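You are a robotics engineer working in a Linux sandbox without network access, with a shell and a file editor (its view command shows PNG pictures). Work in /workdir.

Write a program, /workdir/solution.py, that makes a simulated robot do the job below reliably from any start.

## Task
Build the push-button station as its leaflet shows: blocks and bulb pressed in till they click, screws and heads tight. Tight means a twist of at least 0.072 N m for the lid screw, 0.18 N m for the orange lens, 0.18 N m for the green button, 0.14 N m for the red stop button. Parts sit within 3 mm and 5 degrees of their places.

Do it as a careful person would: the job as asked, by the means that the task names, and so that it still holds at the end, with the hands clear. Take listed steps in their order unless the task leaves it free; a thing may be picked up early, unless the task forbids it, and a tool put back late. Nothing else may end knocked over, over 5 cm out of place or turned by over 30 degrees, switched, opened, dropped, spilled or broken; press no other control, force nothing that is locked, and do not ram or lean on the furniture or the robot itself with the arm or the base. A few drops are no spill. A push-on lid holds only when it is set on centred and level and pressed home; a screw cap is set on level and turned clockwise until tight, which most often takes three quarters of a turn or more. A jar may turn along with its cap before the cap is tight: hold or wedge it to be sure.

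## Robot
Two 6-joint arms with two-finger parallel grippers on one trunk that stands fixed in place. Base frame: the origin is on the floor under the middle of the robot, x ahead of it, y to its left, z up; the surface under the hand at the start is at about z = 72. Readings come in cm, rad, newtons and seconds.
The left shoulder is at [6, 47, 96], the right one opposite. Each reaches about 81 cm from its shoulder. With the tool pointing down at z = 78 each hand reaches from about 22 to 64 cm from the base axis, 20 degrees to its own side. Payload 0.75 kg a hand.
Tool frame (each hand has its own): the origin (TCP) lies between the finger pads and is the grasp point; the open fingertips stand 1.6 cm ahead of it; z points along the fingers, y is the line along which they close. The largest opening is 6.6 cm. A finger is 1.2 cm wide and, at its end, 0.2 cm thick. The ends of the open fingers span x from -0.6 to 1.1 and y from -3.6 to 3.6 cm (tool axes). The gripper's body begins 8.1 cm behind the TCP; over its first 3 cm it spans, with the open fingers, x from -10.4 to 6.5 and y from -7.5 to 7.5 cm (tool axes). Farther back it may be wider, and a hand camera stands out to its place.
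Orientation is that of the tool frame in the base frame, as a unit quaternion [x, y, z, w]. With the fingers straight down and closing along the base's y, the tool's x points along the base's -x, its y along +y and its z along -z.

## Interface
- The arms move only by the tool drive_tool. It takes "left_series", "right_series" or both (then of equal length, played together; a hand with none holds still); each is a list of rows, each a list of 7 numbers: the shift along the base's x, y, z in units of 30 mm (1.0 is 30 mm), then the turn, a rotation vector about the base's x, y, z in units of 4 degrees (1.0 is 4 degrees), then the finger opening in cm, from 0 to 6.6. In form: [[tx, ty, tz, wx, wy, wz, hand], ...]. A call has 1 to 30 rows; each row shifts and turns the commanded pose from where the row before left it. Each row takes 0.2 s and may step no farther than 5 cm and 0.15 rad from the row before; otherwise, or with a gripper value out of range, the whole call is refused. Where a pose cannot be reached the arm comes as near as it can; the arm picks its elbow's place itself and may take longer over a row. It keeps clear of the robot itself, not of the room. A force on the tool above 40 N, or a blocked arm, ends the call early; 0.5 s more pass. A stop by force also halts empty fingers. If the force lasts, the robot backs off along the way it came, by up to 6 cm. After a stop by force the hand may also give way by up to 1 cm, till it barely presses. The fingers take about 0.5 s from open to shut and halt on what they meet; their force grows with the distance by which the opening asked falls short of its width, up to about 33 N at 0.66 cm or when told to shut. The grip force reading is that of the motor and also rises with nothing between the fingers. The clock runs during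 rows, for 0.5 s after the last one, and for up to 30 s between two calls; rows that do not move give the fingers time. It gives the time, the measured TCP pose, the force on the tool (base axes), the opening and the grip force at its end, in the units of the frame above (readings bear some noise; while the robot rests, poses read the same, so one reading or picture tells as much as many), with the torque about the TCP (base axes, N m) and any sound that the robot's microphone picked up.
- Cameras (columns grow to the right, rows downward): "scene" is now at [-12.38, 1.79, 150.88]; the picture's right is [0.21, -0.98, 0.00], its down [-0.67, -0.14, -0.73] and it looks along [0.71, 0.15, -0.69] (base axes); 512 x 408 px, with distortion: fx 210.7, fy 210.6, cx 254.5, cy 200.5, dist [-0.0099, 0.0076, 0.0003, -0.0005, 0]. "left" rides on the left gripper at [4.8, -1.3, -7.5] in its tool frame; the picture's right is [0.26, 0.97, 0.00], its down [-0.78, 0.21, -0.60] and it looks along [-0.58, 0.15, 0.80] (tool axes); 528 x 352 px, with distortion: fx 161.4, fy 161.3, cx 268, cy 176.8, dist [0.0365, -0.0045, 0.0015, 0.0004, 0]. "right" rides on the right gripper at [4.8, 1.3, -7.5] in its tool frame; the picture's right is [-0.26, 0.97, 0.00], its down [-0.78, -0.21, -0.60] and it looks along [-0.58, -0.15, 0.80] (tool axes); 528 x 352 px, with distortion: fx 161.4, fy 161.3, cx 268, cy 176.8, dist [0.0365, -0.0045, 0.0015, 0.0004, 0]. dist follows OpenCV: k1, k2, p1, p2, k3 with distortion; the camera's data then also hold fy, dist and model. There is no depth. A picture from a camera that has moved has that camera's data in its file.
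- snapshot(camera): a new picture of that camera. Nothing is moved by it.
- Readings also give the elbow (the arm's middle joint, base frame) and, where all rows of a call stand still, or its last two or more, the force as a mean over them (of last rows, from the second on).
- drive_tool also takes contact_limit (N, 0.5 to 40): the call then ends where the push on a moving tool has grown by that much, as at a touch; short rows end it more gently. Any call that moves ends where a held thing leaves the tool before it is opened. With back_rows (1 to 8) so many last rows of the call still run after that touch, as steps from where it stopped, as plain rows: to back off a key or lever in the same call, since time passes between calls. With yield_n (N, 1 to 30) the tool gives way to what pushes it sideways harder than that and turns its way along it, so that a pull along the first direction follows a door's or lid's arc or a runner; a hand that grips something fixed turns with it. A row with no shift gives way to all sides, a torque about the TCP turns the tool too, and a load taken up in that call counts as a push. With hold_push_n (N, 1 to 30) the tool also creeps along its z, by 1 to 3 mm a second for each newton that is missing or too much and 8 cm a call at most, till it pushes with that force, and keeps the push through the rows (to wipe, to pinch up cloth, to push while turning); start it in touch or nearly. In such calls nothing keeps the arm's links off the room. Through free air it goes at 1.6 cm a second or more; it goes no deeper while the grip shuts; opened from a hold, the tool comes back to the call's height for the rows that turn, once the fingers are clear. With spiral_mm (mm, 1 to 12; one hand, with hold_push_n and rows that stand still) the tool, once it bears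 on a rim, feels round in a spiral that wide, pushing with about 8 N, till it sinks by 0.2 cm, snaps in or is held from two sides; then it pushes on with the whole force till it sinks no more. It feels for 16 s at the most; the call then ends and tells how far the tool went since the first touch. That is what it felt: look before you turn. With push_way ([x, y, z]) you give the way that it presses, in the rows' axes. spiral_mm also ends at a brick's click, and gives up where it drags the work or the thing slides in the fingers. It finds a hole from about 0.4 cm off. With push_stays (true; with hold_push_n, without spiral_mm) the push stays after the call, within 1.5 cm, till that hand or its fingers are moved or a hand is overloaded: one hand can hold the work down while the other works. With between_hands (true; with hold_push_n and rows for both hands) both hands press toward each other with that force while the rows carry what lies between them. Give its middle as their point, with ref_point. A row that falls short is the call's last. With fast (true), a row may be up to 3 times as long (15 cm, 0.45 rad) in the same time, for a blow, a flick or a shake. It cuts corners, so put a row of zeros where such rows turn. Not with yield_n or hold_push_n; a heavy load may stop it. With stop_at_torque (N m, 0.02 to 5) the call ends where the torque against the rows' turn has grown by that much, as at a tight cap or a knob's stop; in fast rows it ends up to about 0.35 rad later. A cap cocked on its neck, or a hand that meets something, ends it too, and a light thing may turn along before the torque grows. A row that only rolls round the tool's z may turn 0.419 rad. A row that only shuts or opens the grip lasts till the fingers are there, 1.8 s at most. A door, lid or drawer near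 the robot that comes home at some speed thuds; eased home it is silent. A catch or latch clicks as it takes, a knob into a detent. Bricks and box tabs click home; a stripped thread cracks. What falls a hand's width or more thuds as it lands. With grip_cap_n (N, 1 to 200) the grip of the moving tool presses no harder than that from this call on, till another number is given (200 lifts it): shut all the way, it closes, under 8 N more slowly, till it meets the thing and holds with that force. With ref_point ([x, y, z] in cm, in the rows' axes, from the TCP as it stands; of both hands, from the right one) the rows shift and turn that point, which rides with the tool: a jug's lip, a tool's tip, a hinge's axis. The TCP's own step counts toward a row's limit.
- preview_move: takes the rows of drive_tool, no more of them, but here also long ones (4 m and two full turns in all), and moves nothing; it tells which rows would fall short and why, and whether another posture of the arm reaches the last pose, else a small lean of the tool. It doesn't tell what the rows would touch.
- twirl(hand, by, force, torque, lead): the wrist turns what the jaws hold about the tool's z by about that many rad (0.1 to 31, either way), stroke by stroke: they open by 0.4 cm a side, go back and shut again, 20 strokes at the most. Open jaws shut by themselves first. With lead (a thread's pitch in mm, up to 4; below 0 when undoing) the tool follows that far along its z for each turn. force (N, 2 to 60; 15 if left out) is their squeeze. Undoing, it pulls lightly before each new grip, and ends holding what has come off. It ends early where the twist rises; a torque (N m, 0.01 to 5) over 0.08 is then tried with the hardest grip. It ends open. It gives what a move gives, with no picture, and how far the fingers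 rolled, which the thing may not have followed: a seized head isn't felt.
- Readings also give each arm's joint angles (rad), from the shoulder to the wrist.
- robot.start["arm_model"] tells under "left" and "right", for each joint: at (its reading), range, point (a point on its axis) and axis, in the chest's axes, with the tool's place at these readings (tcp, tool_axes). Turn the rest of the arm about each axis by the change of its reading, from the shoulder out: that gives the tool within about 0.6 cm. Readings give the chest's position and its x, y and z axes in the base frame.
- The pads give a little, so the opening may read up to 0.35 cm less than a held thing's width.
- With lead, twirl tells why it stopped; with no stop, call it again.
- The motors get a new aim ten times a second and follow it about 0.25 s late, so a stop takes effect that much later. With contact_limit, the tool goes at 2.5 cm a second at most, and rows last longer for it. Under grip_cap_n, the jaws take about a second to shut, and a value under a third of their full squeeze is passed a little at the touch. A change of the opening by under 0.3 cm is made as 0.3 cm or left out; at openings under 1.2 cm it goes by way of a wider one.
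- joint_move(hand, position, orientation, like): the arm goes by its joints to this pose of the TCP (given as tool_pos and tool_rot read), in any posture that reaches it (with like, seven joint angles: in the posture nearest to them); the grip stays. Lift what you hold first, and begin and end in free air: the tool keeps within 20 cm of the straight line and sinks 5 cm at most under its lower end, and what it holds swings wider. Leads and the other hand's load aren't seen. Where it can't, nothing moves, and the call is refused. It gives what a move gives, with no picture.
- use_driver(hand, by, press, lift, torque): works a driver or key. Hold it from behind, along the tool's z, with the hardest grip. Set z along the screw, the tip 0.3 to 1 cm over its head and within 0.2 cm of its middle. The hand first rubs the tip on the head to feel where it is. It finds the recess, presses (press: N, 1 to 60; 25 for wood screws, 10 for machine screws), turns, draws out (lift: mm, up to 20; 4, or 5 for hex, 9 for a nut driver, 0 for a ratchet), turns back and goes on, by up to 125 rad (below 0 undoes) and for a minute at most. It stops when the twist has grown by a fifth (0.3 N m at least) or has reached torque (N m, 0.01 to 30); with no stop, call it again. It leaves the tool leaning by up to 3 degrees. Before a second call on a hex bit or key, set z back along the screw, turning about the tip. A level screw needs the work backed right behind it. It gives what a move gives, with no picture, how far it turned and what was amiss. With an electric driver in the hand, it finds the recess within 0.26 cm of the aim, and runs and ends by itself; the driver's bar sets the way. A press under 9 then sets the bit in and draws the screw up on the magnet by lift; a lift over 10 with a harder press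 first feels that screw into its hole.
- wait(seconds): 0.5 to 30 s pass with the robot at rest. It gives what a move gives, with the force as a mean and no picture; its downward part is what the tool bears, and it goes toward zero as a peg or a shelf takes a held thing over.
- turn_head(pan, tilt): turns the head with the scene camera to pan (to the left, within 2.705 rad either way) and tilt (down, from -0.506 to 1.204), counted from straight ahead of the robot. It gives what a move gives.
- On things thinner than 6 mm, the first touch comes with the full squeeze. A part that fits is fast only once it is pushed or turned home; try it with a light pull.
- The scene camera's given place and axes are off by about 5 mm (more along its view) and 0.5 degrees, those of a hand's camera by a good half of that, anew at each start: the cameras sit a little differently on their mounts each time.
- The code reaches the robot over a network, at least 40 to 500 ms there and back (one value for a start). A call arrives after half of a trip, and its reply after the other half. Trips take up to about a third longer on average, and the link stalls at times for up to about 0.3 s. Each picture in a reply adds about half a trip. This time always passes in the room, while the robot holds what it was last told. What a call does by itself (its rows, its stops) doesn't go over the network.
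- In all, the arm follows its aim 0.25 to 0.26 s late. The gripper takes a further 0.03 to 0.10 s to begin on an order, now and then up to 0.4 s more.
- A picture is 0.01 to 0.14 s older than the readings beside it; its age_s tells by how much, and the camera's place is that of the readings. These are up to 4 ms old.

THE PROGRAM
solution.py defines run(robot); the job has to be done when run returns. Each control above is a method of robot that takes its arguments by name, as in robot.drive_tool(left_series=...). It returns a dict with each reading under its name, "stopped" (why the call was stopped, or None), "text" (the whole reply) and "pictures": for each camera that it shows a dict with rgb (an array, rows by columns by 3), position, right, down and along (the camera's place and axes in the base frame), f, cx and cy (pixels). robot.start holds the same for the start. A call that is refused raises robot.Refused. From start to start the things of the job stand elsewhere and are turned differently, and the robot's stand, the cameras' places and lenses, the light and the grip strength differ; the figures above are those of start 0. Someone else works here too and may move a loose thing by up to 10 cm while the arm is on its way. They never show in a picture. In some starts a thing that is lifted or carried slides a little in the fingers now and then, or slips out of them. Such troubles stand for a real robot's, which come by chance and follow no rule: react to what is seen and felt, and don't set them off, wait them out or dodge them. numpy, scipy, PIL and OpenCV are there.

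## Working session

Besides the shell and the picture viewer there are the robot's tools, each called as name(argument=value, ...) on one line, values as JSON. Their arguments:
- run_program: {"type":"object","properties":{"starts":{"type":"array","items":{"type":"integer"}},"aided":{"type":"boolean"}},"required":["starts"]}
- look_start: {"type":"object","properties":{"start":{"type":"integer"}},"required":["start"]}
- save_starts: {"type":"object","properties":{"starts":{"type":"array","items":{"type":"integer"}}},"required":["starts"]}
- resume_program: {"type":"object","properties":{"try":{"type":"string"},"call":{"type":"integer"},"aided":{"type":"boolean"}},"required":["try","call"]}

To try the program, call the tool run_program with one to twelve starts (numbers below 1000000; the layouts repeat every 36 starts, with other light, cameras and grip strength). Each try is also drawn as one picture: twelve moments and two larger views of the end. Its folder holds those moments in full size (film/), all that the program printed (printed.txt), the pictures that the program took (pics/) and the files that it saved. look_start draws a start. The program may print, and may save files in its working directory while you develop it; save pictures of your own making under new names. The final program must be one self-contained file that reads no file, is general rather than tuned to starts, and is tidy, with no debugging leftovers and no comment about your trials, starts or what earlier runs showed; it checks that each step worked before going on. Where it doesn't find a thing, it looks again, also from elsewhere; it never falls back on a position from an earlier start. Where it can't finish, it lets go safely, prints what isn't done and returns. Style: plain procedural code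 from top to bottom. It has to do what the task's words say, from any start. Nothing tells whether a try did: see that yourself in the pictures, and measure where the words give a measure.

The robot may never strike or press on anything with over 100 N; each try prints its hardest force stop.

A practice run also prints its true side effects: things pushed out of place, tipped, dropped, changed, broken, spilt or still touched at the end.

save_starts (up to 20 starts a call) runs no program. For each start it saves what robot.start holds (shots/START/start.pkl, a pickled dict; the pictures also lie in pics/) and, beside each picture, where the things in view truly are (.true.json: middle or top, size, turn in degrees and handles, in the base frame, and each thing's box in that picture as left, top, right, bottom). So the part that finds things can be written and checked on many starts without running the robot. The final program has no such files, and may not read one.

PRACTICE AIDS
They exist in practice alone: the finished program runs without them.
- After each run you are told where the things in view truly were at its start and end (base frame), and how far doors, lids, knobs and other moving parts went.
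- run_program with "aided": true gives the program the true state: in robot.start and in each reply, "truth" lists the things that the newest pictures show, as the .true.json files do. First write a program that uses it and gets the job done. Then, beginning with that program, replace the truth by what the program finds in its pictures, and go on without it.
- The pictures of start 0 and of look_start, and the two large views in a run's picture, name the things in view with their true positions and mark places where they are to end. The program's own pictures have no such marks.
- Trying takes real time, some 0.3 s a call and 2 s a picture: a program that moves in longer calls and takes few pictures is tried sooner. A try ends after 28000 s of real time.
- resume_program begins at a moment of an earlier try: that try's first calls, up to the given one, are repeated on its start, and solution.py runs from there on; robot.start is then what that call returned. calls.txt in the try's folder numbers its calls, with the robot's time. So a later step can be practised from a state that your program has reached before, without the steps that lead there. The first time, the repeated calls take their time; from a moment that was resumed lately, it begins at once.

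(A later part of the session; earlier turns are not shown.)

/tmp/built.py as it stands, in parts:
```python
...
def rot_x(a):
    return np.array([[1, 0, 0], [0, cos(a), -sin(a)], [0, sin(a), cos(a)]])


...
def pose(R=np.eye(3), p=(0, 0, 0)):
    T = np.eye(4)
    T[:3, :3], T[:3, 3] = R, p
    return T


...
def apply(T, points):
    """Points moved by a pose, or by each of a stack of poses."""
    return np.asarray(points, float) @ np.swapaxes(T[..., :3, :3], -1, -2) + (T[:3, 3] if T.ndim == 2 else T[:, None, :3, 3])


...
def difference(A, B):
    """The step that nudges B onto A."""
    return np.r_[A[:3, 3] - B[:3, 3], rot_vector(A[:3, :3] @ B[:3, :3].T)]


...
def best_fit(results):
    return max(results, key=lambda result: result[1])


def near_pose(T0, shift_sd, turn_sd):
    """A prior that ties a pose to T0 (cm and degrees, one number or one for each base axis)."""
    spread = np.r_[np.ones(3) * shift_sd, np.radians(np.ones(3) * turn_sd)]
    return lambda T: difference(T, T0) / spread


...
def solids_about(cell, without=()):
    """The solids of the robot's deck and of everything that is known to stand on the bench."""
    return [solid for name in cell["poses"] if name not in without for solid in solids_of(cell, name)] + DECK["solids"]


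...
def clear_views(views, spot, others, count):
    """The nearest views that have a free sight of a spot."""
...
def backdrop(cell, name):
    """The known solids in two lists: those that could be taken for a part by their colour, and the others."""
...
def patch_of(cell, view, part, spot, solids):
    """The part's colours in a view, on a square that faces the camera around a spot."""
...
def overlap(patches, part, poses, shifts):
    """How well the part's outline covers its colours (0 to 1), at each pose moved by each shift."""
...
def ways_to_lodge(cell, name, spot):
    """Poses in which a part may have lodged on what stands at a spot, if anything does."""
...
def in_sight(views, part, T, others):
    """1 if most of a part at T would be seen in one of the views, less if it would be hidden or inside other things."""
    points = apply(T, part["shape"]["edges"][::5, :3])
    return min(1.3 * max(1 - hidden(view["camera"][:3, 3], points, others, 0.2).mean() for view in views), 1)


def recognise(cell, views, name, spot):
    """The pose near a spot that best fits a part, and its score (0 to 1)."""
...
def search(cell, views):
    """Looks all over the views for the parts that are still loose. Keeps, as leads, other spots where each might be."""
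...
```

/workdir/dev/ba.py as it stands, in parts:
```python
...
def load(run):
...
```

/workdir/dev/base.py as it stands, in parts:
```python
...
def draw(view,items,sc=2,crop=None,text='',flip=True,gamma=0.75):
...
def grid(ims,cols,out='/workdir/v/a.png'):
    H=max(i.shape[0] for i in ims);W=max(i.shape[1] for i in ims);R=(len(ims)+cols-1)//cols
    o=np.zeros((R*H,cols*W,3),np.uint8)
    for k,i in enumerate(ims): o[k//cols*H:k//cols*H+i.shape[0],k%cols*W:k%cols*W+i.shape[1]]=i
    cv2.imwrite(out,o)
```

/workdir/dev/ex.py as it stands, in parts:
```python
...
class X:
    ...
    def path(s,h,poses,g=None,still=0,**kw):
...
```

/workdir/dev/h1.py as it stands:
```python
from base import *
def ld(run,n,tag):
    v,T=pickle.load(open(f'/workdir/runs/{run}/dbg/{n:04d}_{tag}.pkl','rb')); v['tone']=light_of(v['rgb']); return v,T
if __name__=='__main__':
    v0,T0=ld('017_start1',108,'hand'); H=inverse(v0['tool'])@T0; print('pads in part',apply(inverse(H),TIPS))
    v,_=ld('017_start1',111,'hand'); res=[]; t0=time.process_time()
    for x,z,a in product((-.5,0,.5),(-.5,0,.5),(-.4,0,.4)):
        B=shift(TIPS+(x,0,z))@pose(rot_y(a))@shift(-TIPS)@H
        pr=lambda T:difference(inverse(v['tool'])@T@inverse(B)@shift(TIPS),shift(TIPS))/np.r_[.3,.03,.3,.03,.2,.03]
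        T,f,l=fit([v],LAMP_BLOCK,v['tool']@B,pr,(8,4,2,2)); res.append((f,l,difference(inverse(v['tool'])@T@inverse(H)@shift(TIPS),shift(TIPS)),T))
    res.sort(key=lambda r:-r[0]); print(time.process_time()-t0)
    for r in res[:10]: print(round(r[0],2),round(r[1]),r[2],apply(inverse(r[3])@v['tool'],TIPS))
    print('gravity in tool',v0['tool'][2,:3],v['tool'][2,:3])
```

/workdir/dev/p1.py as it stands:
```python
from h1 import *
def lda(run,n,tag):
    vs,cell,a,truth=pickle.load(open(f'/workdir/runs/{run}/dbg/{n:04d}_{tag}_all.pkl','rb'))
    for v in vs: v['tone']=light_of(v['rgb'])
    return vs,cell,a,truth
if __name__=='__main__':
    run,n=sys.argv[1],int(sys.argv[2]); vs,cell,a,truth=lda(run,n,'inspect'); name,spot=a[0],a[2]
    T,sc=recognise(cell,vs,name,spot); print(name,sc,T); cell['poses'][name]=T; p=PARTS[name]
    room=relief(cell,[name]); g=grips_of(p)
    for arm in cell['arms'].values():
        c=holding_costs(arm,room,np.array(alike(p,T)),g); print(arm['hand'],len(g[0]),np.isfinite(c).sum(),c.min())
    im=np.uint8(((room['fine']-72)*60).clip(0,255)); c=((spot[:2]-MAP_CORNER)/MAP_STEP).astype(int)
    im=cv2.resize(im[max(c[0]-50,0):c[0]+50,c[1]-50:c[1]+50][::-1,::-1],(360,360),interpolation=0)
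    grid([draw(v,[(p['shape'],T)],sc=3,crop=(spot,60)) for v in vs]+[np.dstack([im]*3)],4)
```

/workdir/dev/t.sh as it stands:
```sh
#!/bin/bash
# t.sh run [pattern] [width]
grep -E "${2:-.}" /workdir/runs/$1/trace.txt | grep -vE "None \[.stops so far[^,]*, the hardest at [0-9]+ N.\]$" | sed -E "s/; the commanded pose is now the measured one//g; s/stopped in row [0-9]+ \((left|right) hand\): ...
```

View /workdir/v/a.png

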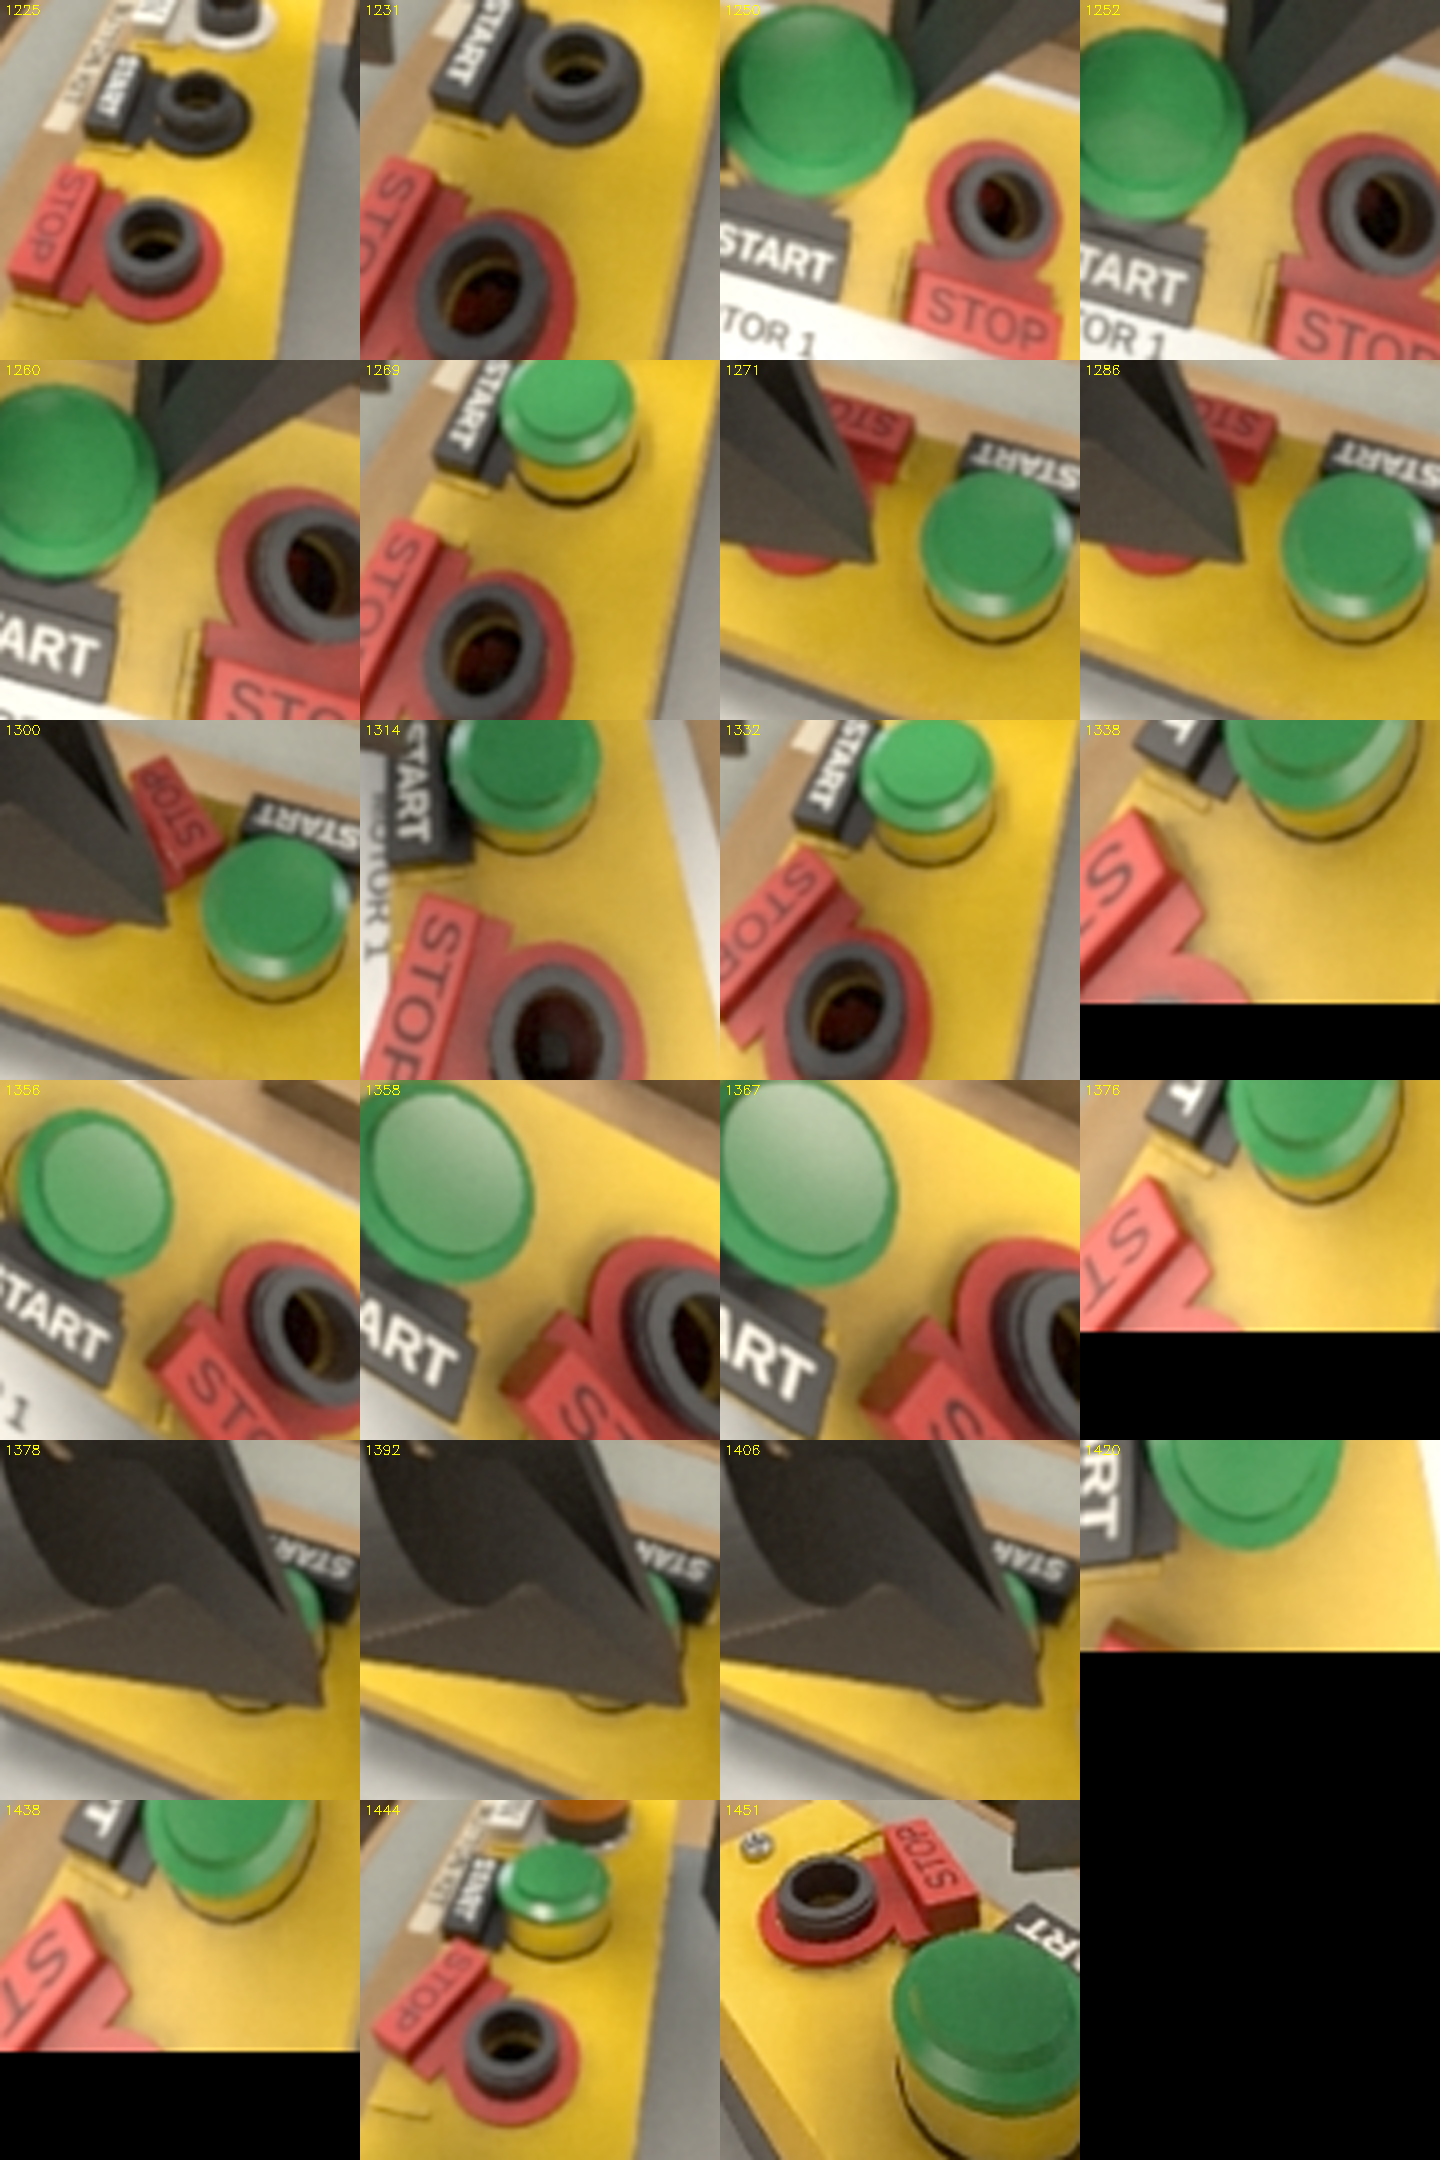

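```bash
cd /workdir && dev/t.sh 041_start16 . 170 | sed -n '/^\[1269/,/^\[1320/p'; sed -n '1284,1302p' runs/041_start16/calls.txt | cut -c1-200 | tr '\n' ';'; ls runs/041_start16/pics | wc -l; cd dev; python - <<'EOF'
from base import *
ims=[]
for n in (1271,1286,1300,1314):
    v,T=pickle.load(open(f'/workdir/runs/041_start16/dbg/{n}_station.pkl','rb')); ims.append(draw(v,[],sc=3,crop=(apply(T,(0,0,6.5)),110),text=str(n)))
grid(ims,2)
EOF
```

```text
[1269 2157s] station .767 [-.028 -.01 -.002 -.002 -.002 -.001]
[1269 2157s] station .712 [. -.069 .018 -.004 -.005 .003]
[1269 2157s] station .649 [.053 -.05 .093 -.004 -.002 -.002]
[1269 2157s] check green button .643 [.047 -.009 .316 -.003 -.011 -.024]
[1269 2157s] CHECKPOINT tighten the green button cpu 74 real 2540
[1271 2163s] station .73 [.077 .006 .061 . -.009 -.]
[1278 2173s] gripped [.013 .03 .04] [-.2 1.43 8.4] 2.87
[1280 2183s] turned green button .144 inf .07 [-1.1 .9 .] 2.87 [(80.6, -23.0)]
[1286 2196s] station .731 [-.038 -.013 .04 -. -.01 .002]
[1292 2204s] gripped [-.012 .035 .041] [.78 .08 2.67] 2.87
[1294 2212s] turned green button .144 inf .06 [-1.7 -1.7 .7] 2.87 [(80.4, 18.0)]
[1300 2226s] station .723 [-.068 -.02 .03 -.001 -.009 .003]
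[1306 2234s] gripped [-.004 .058 .117] [-.12 -.42 1.24] 2.86
[1307 2236s] the torque grew by the amount asked [' the torque grew by the amount asked']
[1308 2236s] turned green button .144 1.45 -.35 [-.7 -1.5 .7] 2.86 [(80.4, -64.0)]
[1314 2243s] station .657 [.031 -.085 .103 -.005 -.008 -.003]
[1320 2251s] gripped [-.019 -.016 .044] [.07 .38 5.07] 2.86
1284 2193.2 s drive_tool;1285 2196.2 s drive_tool;1286 2196.3 s snapshot;1287 2198.6 s drive_tool;1288 2200.8 s drive_tool;1289 2201.6 s drive_tool;1290 2202.4 s drive_tool;1291 2203.5 s drive_tool;1292 2204.5 s drive_tool;1293 2211.9 s drive_tool;1294 2212.0 s snapshot;1295 2213.0 s drive_tool;1296 2214.4 s drive_tool;1297 2215.9 s drive_tool;1298 2222.5 s drive_tool;1299 2225.5 s drive_tool;1300 2225.6 s snapshot;1301 2228.0 s drive_tool;1302 2230.2 s drive_tool;780
```

View /workdir/v/a.png

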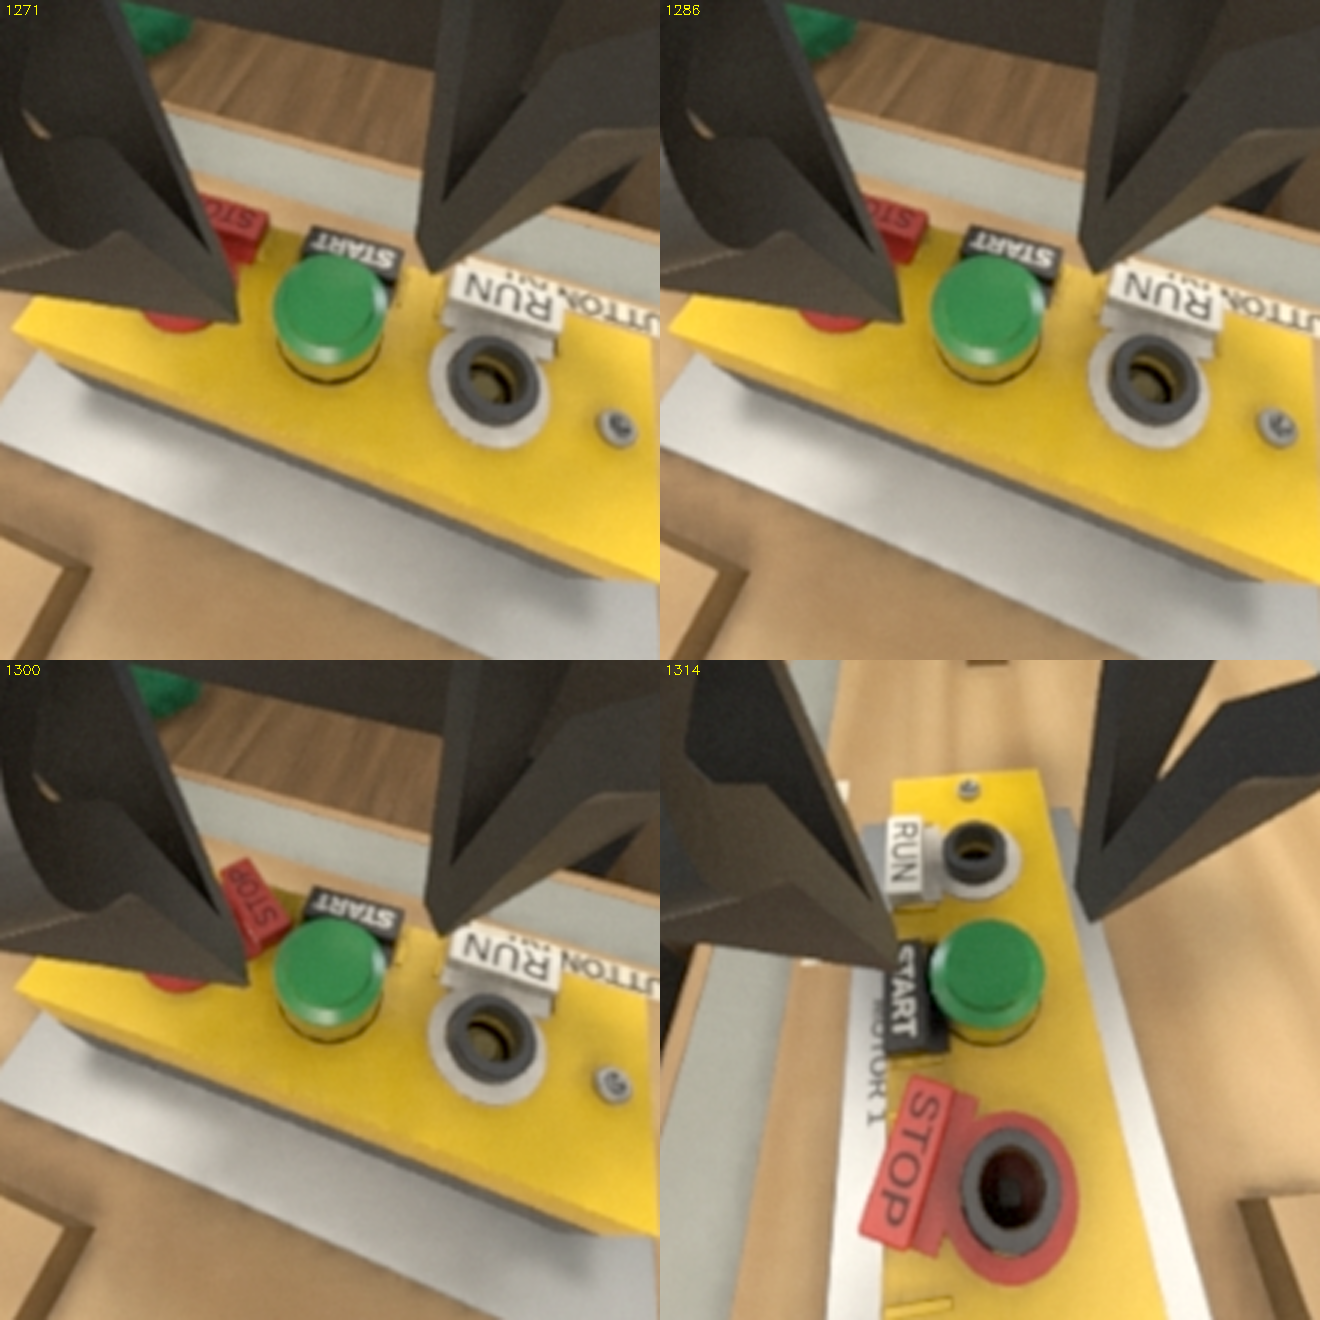

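```bash
cd /workdir/runs/041_start16; ls pics | tail -4; grep -n "snapshot" calls.txt | awk -F: '{print NR, $2}' | grep -E " 12(71|80|86|94) | 13(00|08) "; ls pics | grep -E "^12[789]|^130" | tr '\n' ' '
```

```text
990_right.json
990_right.png
998_right.json
998_right.png
320 1271 2162.7 s snapshot
321 1280 2182.7 s snapshot
322 1286 2196.3 s snapshot
323 1294 2212.0 s snapshot
324 1300 2225.6 s snapshot
325 1308 2236.3 s snapshot
1270_right.json 1270_right.png 1272_right.json 1272_right.png 1274_right.json 1274_right.png 1285_right.json 1285_right.png 128_left.json 128_left.png 1290_right.json 1290_right.png 1292_right.json 1292_right.png 1294_right.json 1294_right.png 1296_right.json 1296_right.png 1298_right.json 1298_right.png 1300_right.json 1300_right.png 1302_right.json 1302_right.png 1304_right.json 1304_right.png 1306_right.json 1306_right.png 1309_right.json 1309_right.png 
```

```bash
cd /workdir/dev; python - <<'EOF'
from base import *
fs=sorted(glob.glob('/workdir/runs/041_start16/pics/*.png'),key=lambda f:int(os.path.basename(f).split('_')[0]))
v,T=pickle.load(open('/workdir/runs/041_start16/dbg/1286_station.pkl','rb'))
k=[i for i,f in enumerate(fs) if i>300 and 'right' in f and np.abs(cv2.imread(f)[...,::-1].astype(int)-v['rgb']).mean()<1.5]
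print(k,[os.path.basename(f) for f in fs[k[0]-3:k[0]+5]])
k=k[0]
grid([cv2.resize(cv2.imread(f)[::-1,::-1][40:290,140:390],None,fx=2,fy=2,interpolation=cv2.INTER_CUBIC) for f in fs[k-1:k+3]],4)
EOF
```

```text
[324] ['1339_right.png', '1341_right.png', '1350_right.png', '1356_right.png', '1364_right.png', '1370_right.png', '1378_right.png', '1384_right.png']
```

View /workdir/v/a.png

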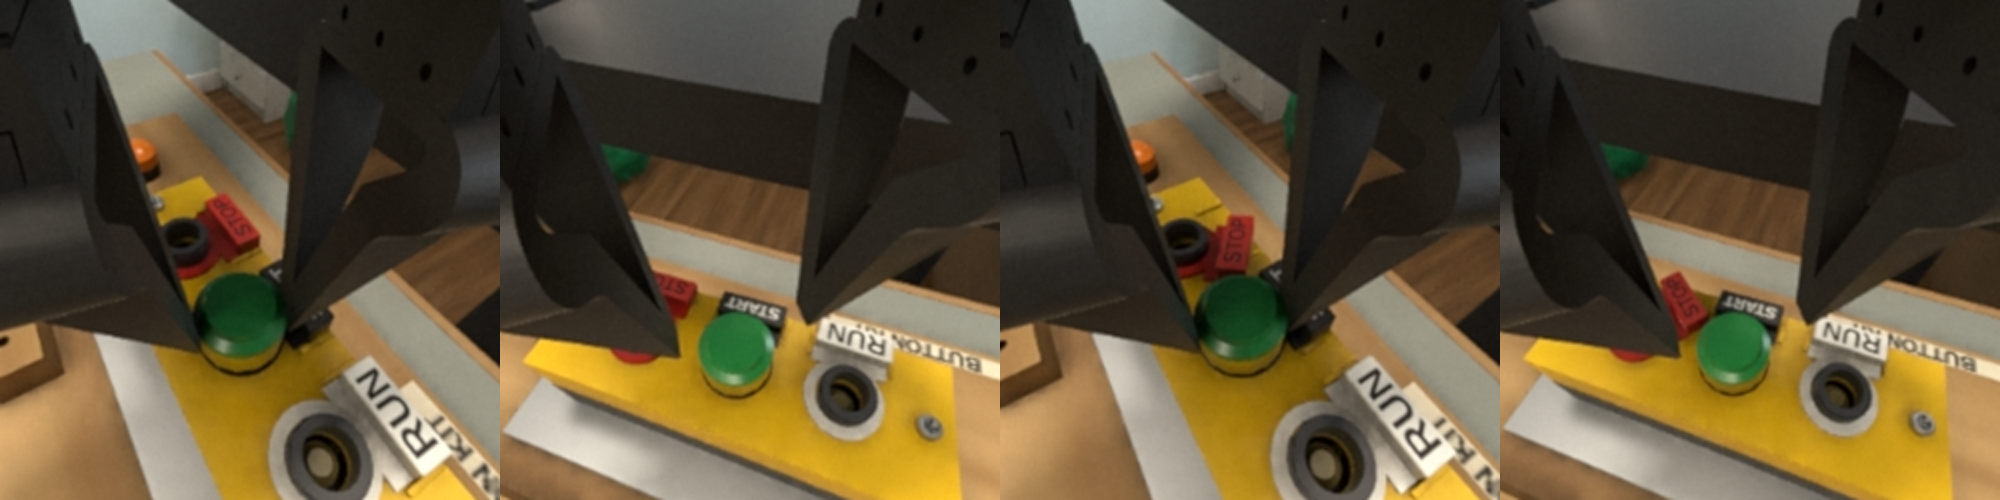

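```bash
cd /workdir && dev/t.sh 041_start35 . 170 | sed -n '/fit the green switch/,$p' | head -50; ls runs/041_start35/dbg | grep inspect_all | tr '\n' ' '; cd dev; python p1.py 041_start35 232
```

```text
[139 263s] CHECKPOINT fit the green switch block cpu 18 real 285
[145 276s] inspect green switch block .711 [52.884 16.551 73.78]
[145 276s] PLAN green switch block left True 1.166 1.78 [.142 -.752 -.644] [-.001 -.643 -.766]
[147 279s] hover .786 [-.046 .012 .008 .003 .003 -.01]
[154 291s] grip 1.71 1.78 [.063 .051 -.025 -.002 -.002 -.008]
[156 292s] hand .731 [.714 -.003 .575 .002 .546 .003] 1.68
[159 301s] hand .756 [-.064 .021 .118 .007 .015 -.001] 1.68
[159 301s] station .894 [.008 .055 .02 .003 .001 -.001]
[162 307s] the held thing left the tool [' the held thing left the tool']
[162 307s] SETBACK the left arm stopped: the held thing left the tool
[226 430s] survey .735
[232 448s] inspect green switch block .317 [45.084 1.916 75.577]
[232 448s] SETBACK there is no way to take the green switch block to its place
[295 572s] survey .73
[301 591s] inspect green switch block .274 [45.008 1.896 75.637]
[362 711s] survey .73
[368 729s] inspect green switch block .328 [45.112 1.915 75.53]
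[368 729s] SETBACK there is no way to take the green switch block to its place
[368 729s] FAILED fit the green switch block
[371 740s] CHECKPOINT end cpu 46 real 633
0072_inspect_all.pkl 0102_inspect_all.pkl 0145_inspect_all.pkl 0232_inspect_all.pkl 0301_inspect_all.pkl 0368_inspect_all.pkl green switch block 0.316724961314163 [[-0.714 -0.014  0.7   43.979]
 [-0.296  0.912 -0.284  2.394]
 [-0.635 -0.41  -0.655 76.523]
 [ 0.     0.     0.     1.   ]]
left 1634 0 inf
right 1634 0 inf
```

View /workdir/v/a.png

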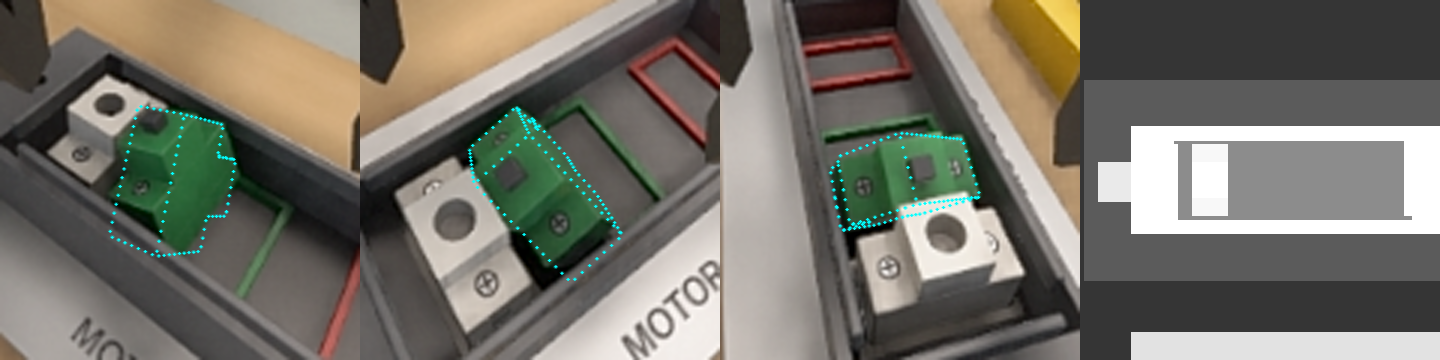

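```bash
cd /workdir && python - <<'EOF'
import glob,re,numpy as np
for f in sorted(glob.glob('runs/0[34]*/trace.txt')):
    name=None;prev=''
    for l in open(f):
        m=re.match(r'\[(\d+) \d+s\] (\w+) (.*)',l)
        if not m: continue
        if m[2]=='PLAN': name=re.split(' left| right',' '+m[3])[0] or m[3][:11]
        if m[2]=='drivergrip': name='driver'
        if m[2]=='hand' and name!='driver':
            try: d=np.array(re.search(r'\[(.*)\]',m[3])[1].split(),float)
            except: continue
            if len(d)==6 and (np.linalg.norm(d[:3])>.35 or np.linalg.norm(d[3:])>.2): print(f[5:-10],m[1],name,'after',prev,m[3][:5],d.round(2),m[3].split()[-1])
        if 'left the tool' in l and m[2]=='SETBACK' or 'not gripped' in l: print(f[5:-10],m[1],name,'   DROP after',prev)
        if m[2] not in('station','NOTE'): prev=m[2]
EOF
```

```text
034_start0 81  white lamp block    DROP after grip
034_start12 171  green switch block after grip 0.496 [-0.02  0.01  0.52 -0.01 -0.16  0.04] 2.07
034_start34 254  red switch block after lower 0.487 [-0.11  0.04  0.35  0.04  0.1   0.  ] 1.68
034_start9 653 right screw after hand 0.372 [-0.1   0.04  0.    0.   -0.28  0.  ] 0.79
035_start17 455 right screw after lower 0.942 [-0.58 -0.11  0.65 -0.   -0.14  0.02] 0.78
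035_start17 535 right screw after stirred 0.892 [-0.44 -0.03 -0.29 -0.05  0.34  0.01] 0.77
035_start17 620 right screw after stirred 0.949 [-0.36 -0.03 -0.29  0.06  0.19 -0.01] 0.59
035_start22 94  lid after hand 0.851 [-0.24 -0.02  0.3   0.04  0.03 -0.06] 2.06
035_start22 594 driver    DROP after slant
035_start29 298 right screw after hand 0.95  [-0.17 -0.11  0.52 -0.02 -0.04  0.  ] 0.81
035_start29 382 right screw after stirred 0.739 [-0.25  0.04 -0.26 -0.03  0.42  0.  ] 0.78
035_start29 386 right screw after hand 0.973 [-0.32 -0.06  0.61 -0.    0.07  0.01] 0.78
035_start29 411 right screw after stirred 0.962 [-0.19 -0.08  0.52 -0.02 -0.08  0.02] 0.78
035_start29 584 right screw after SETBACK 0.382 [-0.04  0.05  0.69 -0.01 -0.51 -0.  ] 0.62
036_start11 85  lid after grip 0.862 [ 0.3  -0.02  0.19 -0.    0.01  0.  ] 2.04
036_start11 939 driver    DROP after grip
036_start21 504 left screw     DROP after aligned
036_start3 648 left screw     DROP after grip
036_start31 84  lid    DROP after hand
036_start31 1693 driver    DROP after slant
040_start19 284  red switch block    DROP after grip
040_start2 84  white lamp block after hand 0.543 [-0.29  0.24  0.57  0.01  0.12  0.06] 1.82
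040_start26 149  white lamp block    DROP after grip
040_start28 242  red switch block    DROP after grip
040_start28 1109  black plate after lower 0.69  [ 0.12 -0.02  0.17 -0.02  0.21 -0.01] 2.99
040_start5 81  white lamp block    DROP after grip
040_start5 83  white lamp block after SETBACK 0.899 [ 0.21 -0.5   0.08 -0.04 -0.01  0.1 ] 2.77
040_start5 111  white lamp block after grip 0.416 [ 0.48 -0.13  0.47  0.11  0.18 -0.15] 1.78
040_start5 113  white lamp block after hand 0.766 [ 0.12  0.04 -0.05  0.03 -0.19 -0.06] 1.78
041_start0 82  white lamp block after grip 0.804 [ 0.51 -0.04  0.55  0.03 -0.   -0.05] 1.71
041_start0 1057  black plate after lower 0.674 [-0.05 -0.01  0.69 -0.01 -0.52 -0.01] 1.03
041_start0 1060  black plate after SETBACK 0.391 [ 0.01 -0.09 -0.06  0.01  0.3   0.04] 1.03
041_start12 1074  black plate after grip 0.566 [-0.14  0.01  0.39  0.01 -0.13 -0.01] 2.99
041_start12 1076  black plate after hand 0.69  [ 0.01 -0.05 -0.45 -0.02  0.16 -0.01] 2.99
041_start12 1117  black plate after lower 0.727 [ 0.17 -0.02  0.09 -0.02  0.21 -0.  ] 2.99
041_start12 1402  orange lens after hand 0.699 [-0.14 -0.02 -0.07  0.03 -0.22  0.01] 2.83
041_start16 561  orange lens after grip 0.731 [-0.49 -0.02  0.01 -0.02 -0.41 -0.01] 2.87
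041_start18 1387  orange lens after hand 0.692 [-0.16 -0.04 -0.02  0.05 -0.2   0.01] 2.88
041_start23 1115  black plate after lower 0.668 [-0.11 -0.01  0.68 -0.02  0.18 -0.  ] 2.99
041_start25 324  bulb after SETBACK 0.544 [ 0.5   0.04 -0.    0.01  0.05  0.01] 1.06
041_start25 1214  red plate after hand 0.746 [-0.01 -0.    0.36  0.01 -0.04  0.01] 2.97
041_start25 1419  orange lens after hand 0.62  [-0.16 -0.02 -0.01  0.03 -0.22  0.01] 2.84
041_start25 1421  orange lens after hand 0.724 [ 0.17  0.01 -0.02 -0.03  0.24 -0.01] 2.84
041_start30 1022  black plate after lower 0.713 [ 0.11 -0.11  0.26 -0.02  0.26 -0.01] 2.99
041_start30 1025  black plate after settled 0.724 [-0.04  0.1  -0.3   0.02 -0.26  0.  ] 2.99
041_start30 1039  black plate after lower 0.658 [ 0.15 -0.04  0.21 -0.01  0.26  0.  ] 2.99
041_start30 1042  black plate after settled 0.722 [-0.06  0.04 -0.31  0.   -0.25 -0.  ] 2.99
041_start30 1057  black plate after lower 0.709 [ 0.04  0.    0.44 -0.01  0.26  0.  ] 2.99
041_start30 1060  black plate after settled 0.711 [ 0.06 -0.02 -0.41  0.   -0.26 -0.01] 2.99
041_start30 1073  black plate after lower 0.7 [ [ 0.17 -0.07  0.19 -0.    0.28  0.01] 2.99
041_start30 1076  black plate after settled 0.713 [-0.08  0.07 -0.29 -0.   -0.26 -0.01] 2.99
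041_start30 1089  black plate after lower 0.663 [ 0.19 -0.07  0.16  0.    0.28  0.01] 2.99
041_start30 1092  black plate after settled 0.711 [-0.12  0.06 -0.27 -0.   -0.27 -0.02] 2.99
041_start30 1105  black plate after lower 0.718 [-0.    0.01  0.49 -0.01  0.25  0.  ] 2.99
041_start35 156  green switch block after grip 0.731 [ 0.71 -0.    0.57  0.    0.55  0.  ] 1.68
041_start35 162  green switch block    DROP after hand
```

```bash
cd /workdir && cat src/30_vision.py
```

```text
# ---------------------------------------------------------------- fitting shapes to pictures
# A view holds a picture, its lens, its camera's pose and the solids that ride in front of it.

def light_of(rgb):
    """A picture in linear light, in which a blurred edge is symmetric."""
    return cv2.GaussianBlur(255 * (rgb.astype(np.float32) / 255) ** 2.2, (0, 0), 0.5)


def view_of(picture):
    lens = np.array([[picture["f"], 0, picture["cx"]], [0, picture.get("fy", picture["f"]), picture["cy"]], [0, 0, 1]])
    axes = Rotation.from_matrix(np.c_[picture["right"], picture["down"], picture["along"]]).as_matrix()
    rgb = np.asarray(picture["rgb"], np.uint8)
    return {"rgb": rgb, "tone": light_of(rgb), "lens": lens, "dist": np.array(picture.get("dist", [0] * 5), float),
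            "camera": pose(axes, picture["position"]), "solids": []}


def project(view, points):
    """Pixels and depths of points in the base frame."""
    local = (np.asarray(points, float) - view["camera"][:3, 3]) @ view["camera"][:3, :3]
    depth = np.maximum(local[..., 2], 1e-3)
    x, y = np.clip(local[..., 0] / depth, -2.2, 2.2), np.clip(local[..., 1] / depth, -1.6, 1.6)
    k1, k2, p1, p2 = view["dist"][:4]
    r2 = x * x + y * y
    scale = 1 + k1 * r2 + k2 * r2 * r2
    bent = np.stack([x * scale + 2 * p1 * x * y + p2 * (r2 + 2 * x * x),
                     y * scale + 2 * p2 * x * y + p1 * (r2 + 2 * y * y)], axis=-1)
    return bent * view["lens"].diagonal()[:2] + view["lens"][:2, 2], local[..., 2]


def rays(view, pixels):
    flat = cv2.undistortPoints(np.asarray(pixels, float).reshape(-1, 1, 2), view["lens"], view["dist"])[:, 0]
    return unit(np.c_[flat, np.ones(len(flat))] @ view["camera"][:3, :3].T)


def on_level(view, pixels, z):
    """Where the lines of sight through pixels meet the height z."""
    eye, way = view["camera"][:3, 3], rays(view, pixels)
    return eye + way * ((z - eye[2]) / np.minimum(way[:, 2:], -1e-3))


def in_picture(view, pixels, depth, margin=4):
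    rows, columns = view["rgb"].shape[:2]
    return (depth > 2) & (pixels > margin).all(-1) & (pixels < (columns - margin, rows - margin)).all(-1)


def first_hit(eye, points, solids, inset=0.02):
    """At what share of the way from the eye to each point the first solid is met; 1 if none is."""
    shares = np.ones(len(points))
    sight = points - eye
    way = unit(sight)
    for corners, planes in solids:
        middle = corners.mean(0)
        radius2, offset = ((corners - middle) ** 2).sum(1).max(), middle - eye
        near = np.flatnonzero(offset @ offset - (way @ offset) ** 2 < radius2)
        if len(near):
            rate = planes[:, :3] @ sight[near].T + 1e-12
            crossing = -(planes[:, :3] @ eye + planes[:, 3] + inset)[:, None] / rate
            enter, leave = np.where(rate < 0, crossing, 0).max(0).clip(0), np.where(rate > 0, crossing, 1).min(0)
            shares[near] = np.minimum(shares[near], np.where(enter < leave, enter, 1))
    return shares


def hidden(eye, points, solids, inset=0.02):
    """Which points lie behind or inside one of the solids."""
    return first_hit(eye, points, solids, inset) < 1


def sample(image, pixels):
    return cv2.remap(image, pixels.astype(np.float32), None, cv2.INTER_LINEAR, borderMode=cv2.BORDER_REPLICATE)


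def visible_edges(view, shape, T, others=()):
    """Numbers of the edge rows that the camera can see when the shape is at T."""
    edges, eye = shape["edges"], apply(inverse(T), view["camera"][:3, 3])
    sight = eye - edges[:, :3]
    first, second = (sight * edges[:, 6:9]).sum(1) > 0, (sight * edges[:, 9:12]).sum(1) > 0
    keep = np.flatnonzero((first != second) | (first & (edges[:, 12] > 0)))
    keep = keep[in_picture(view, *project(view, apply(T, edges[keep, :3])))]
    keep = keep[~hidden(eye, edges[keep, :3], shape["solids"])]
    return keep[~hidden(view["camera"][:3, 3], apply(T, edges[keep, :3]), view["solids"] + list(others))]


def edge_pixels(view, edges, T):
    """For edge rows: points, pixels, normals in the picture, and the length in pixels that each stands for."""
    points = apply(T, edges[:, :3])
    pixels = project(view, points)[0]
    along = (project(view, points + 0.01 * edges[:, 3:6] @ T[:3, :3].T)[0] - pixels) / 0.01
    return points, pixels, unit(along[:, ::-1] * (1, -1)), np.linalg.norm(along, axis=1) * edges[:, 13]


def edge_candidates(view, pixels, normals, reach):
    """Offsets along the normals, and strengths (0 to 1), of the three clearest steps in colour near each pixel."""
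    steps = np.arange(-reach - 1.5, reach + 1.6, 0.5)
    line = pixels[:, None] + steps[None, :, None] * normals[:, None]
    aside = (normals[:, ::-1] * (1, -1))[:, None]
    strips = [sample(view["tone"], line + k * aside) for k in (-1, 0, 1)]
    profile = sum(strips) / 3
    across = np.linalg.norm(profile[:, 4:] + profile[:, 3:-1] - profile[:, 1:-3] - profile[:, :-4], axis=2) / 3
    along = np.linalg.norm(strips[2] - strips[0], axis=2)[:, 3:-3] / 2
    before, here, after = across[:, :-2], across[:, 1:-1], across[:, 2:]
    contrast = np.maximum(here - 1.2 * along, 0) * 20 / (profile[:, 3:-3].mean(2) + 2) ** 0.75
    peaks = np.where((here > before) & (here >= after), contrast, 0)
    best = np.argsort(-peaks, axis=1)[:, :3]
    offsets = steps[3:-3] + 0.25 * (after - before) / np.maximum(2 * here - before - after, 1e-6)
    strength = np.take_along_axis(peaks, best, 1)
    return np.take_along_axis(offsets, best, 1).clip(-99, 99), strength ** 2 / (strength ** 2 + 3.0 ** 2)


def pixel_gradient(view, points, pixels, normals):
    """How far each pixel moves along its normal for a shift of its point."""
    return np.stack([((project(view, points + 0.01 * axis)[0] - pixels) * normals).sum(1) / 0.01
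                     for axis in np.eye(3)], axis=1)


def edge_evidence(view, shape, T, reach, others=()):
    """For each visible edge: how it moves in the picture as T is nudged, the steps in colour near it, its weight."""
    edges = shape["edges"][visible_edges(view, shape, T, others)]
    if not len(edges):
        return np.zeros((0, 6)), np.zeros((0, 3)), np.zeros((0, 3)), np.zeros(0)
    points, pixels, normals, spans = edge_pixels(view, edges, T)
    gradient = pixel_gradient(view, points, pixels, normals)
    slopes = np.c_[gradient, np.cross(points - T[:3, 3], gradient)]
    return (slopes, *edge_candidates(view, pixels, normals, reach), np.minimum(spans, 6))


def best_step(evidence, known, pull, reach):
    """The step that best explains the evidence and the prior residuals; the share of edges found; their length."""
    slopes, offsets, strengths, weights = map(np.concatenate, zip(*evidence))
    step = np.zeros(slopes.shape[1])
    for width in np.geomspace(0.7 * reach, max(0.2 * reach, 0.5), 6):
        match = strengths * np.exp(-0.5 * ((offsets - (slopes @ step)[:, None]) / width) ** 2)
        share = match / (match.sum(1, keepdims=True) + 0.15) * (weights / (6 * width ** 2))[:, None]
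        normal = (slopes.T * share.sum(1)) @ slopes + pull.T @ pull + 1e-3 * np.eye(len(step))
        step = np.linalg.solve(normal, slopes.T @ (share * offsets).sum(1) - pull.T @ known)
    match = strengths * np.exp(-0.5 * ((offsets - (slopes @ step)[:, None]) / 0.7) ** 2)
    return step, match.max(1) @ weights / (weights.sum() + 1e-9), weights.sum()


def fit(views, shape, T, prior, reaches=(6, 3, 2), others=()):
    """Moves a shape from T onto the edges in the views.

    prior(T) gives residuals, in standard deviations, for what else is known about the pose.
    Returns the pose, the share of the visible edges that were found, and their length in pixels.
    """
    for reach in reaches:
        known = prior(T)
        pull = np.stack([(prior(nudge(T, 1e-4 * axis)) - known) / 1e-4 for axis in np.eye(6)], axis=1)
        evidence = [edge_evidence(view, shape, T, reach, others) for view in views]
        step, found, length = best_step(evidence, known, pull, reach)
        T = nudge(T, step)
    return T, found, length


def best_fit(results):
    return max(results, key=lambda result: result[1])


def near_pose(T0, shift_sd, turn_sd):
    """A prior that ties a pose to T0 (cm and degrees, one number or one for each base axis)."""
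    spread = np.r_[np.ones(3) * shift_sd, np.radians(np.ones(3) * turn_sd)]
    return lambda T: difference(T, T0) / spread


def edges_found(views, shape, T, others=()):
    """The share of a shape's edges that show where they would be at T."""
    return fit(views, shape, T, near_pose(T, 0.03, 0.3), (2,), others)[1]
```

```bash
cd /workdir/dev; cat > q6.py <<'EOF'
from p1 import *
ims=[]
for n in (232,301,368):
    vs,cell,a,truth=lda('041_start35',n,'inspect'); name,spot=a[0],a[2]; part=PARTS[name]; others=solids_about(cell,[name])
    views=clear_views(vs,spot,others,3); solids=backdrop(cell,name); patches=[patch_of(cell,v,part,spot,solids) for v in views]
    rs=[]
    for ang in (10,20,30):
      for dz in (-.3,0):
        R=rot_x(-radians(ang)); T=pose(R,np.array([45.3,2.3,76.1+dz])-R@part['middle'])
        T,f,_=fit(vs,part['shape'],T,near_pose(T,.3,8),(5,4,2,2),others); rs.append((T,f))
    T,f=best_fit(rs); print(n,len(views),f,overlap(patches,part,T[None],np.zeros((1,3))),in_sight(views,part,T,others),T[:3,2],apply(T,part['middle'])-spot)
    L=np.array(ways_to_lodge(cell,name,spot)); d=np.array([np.linalg.norm(difference(P,T)[3:]) for P in L]); k=d.argmin(); print('  nearest',d[k],apply(L[k],part['middle'])-apply(T,part['middle']))
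    t=time.time(); T2,sc=recognise(cell,vs,name,spot); print('  rec',sc,T2[:3,2],overlap(patches,part,T2[None],np.zeros((1,3))),time.time()-t)
    ims+=[draw(v,[(part['shape'],T2)],sc=2,crop=(spot,60)) for v in vs]+[cv2.resize(np.uint8(255*p['layers'].clip(0,1)),(240,240)) for p in patches]+[np.zeros((9,9,3),np.uint8)]*(3-len(patches))
grid(ims,6)
EOF
python q6.py
```

```text
232 3 0.6374295224083373 [[0.695]] 1 [-0.007  0.417  0.909] [-0.117  0.307  0.475]
  nearest 0.35566105216570537 [ 0.117 -0.307  0.874]
  rec 0.316724961314163 [ 0.7   -0.284 -0.655] [[0.676]] 0.6078851222991943
301 3 0.6479643518302981 [[0.69]] 1 [-0.007  0.414  0.91 ] [-0.078  0.309  0.429]
  nearest 0.35860324654311365 [ 0.078 -0.309  0.86 ]
  rec 0.2736492958323652 [ 0.73  -0.278 -0.624] [[0.672]] 0.5726358890533447
368 3 0.6264395003589527 [[0.695]] 1 [-0.008  0.428  0.904] [-0.166  0.32   0.56 ]
  nearest 0.34291508061200354 [ 0.166 -0.32   0.837]
  rec 0.3282326563087833 [ 0.709 -0.293 -0.641] [[0.681]] 0.5667555332183838
```

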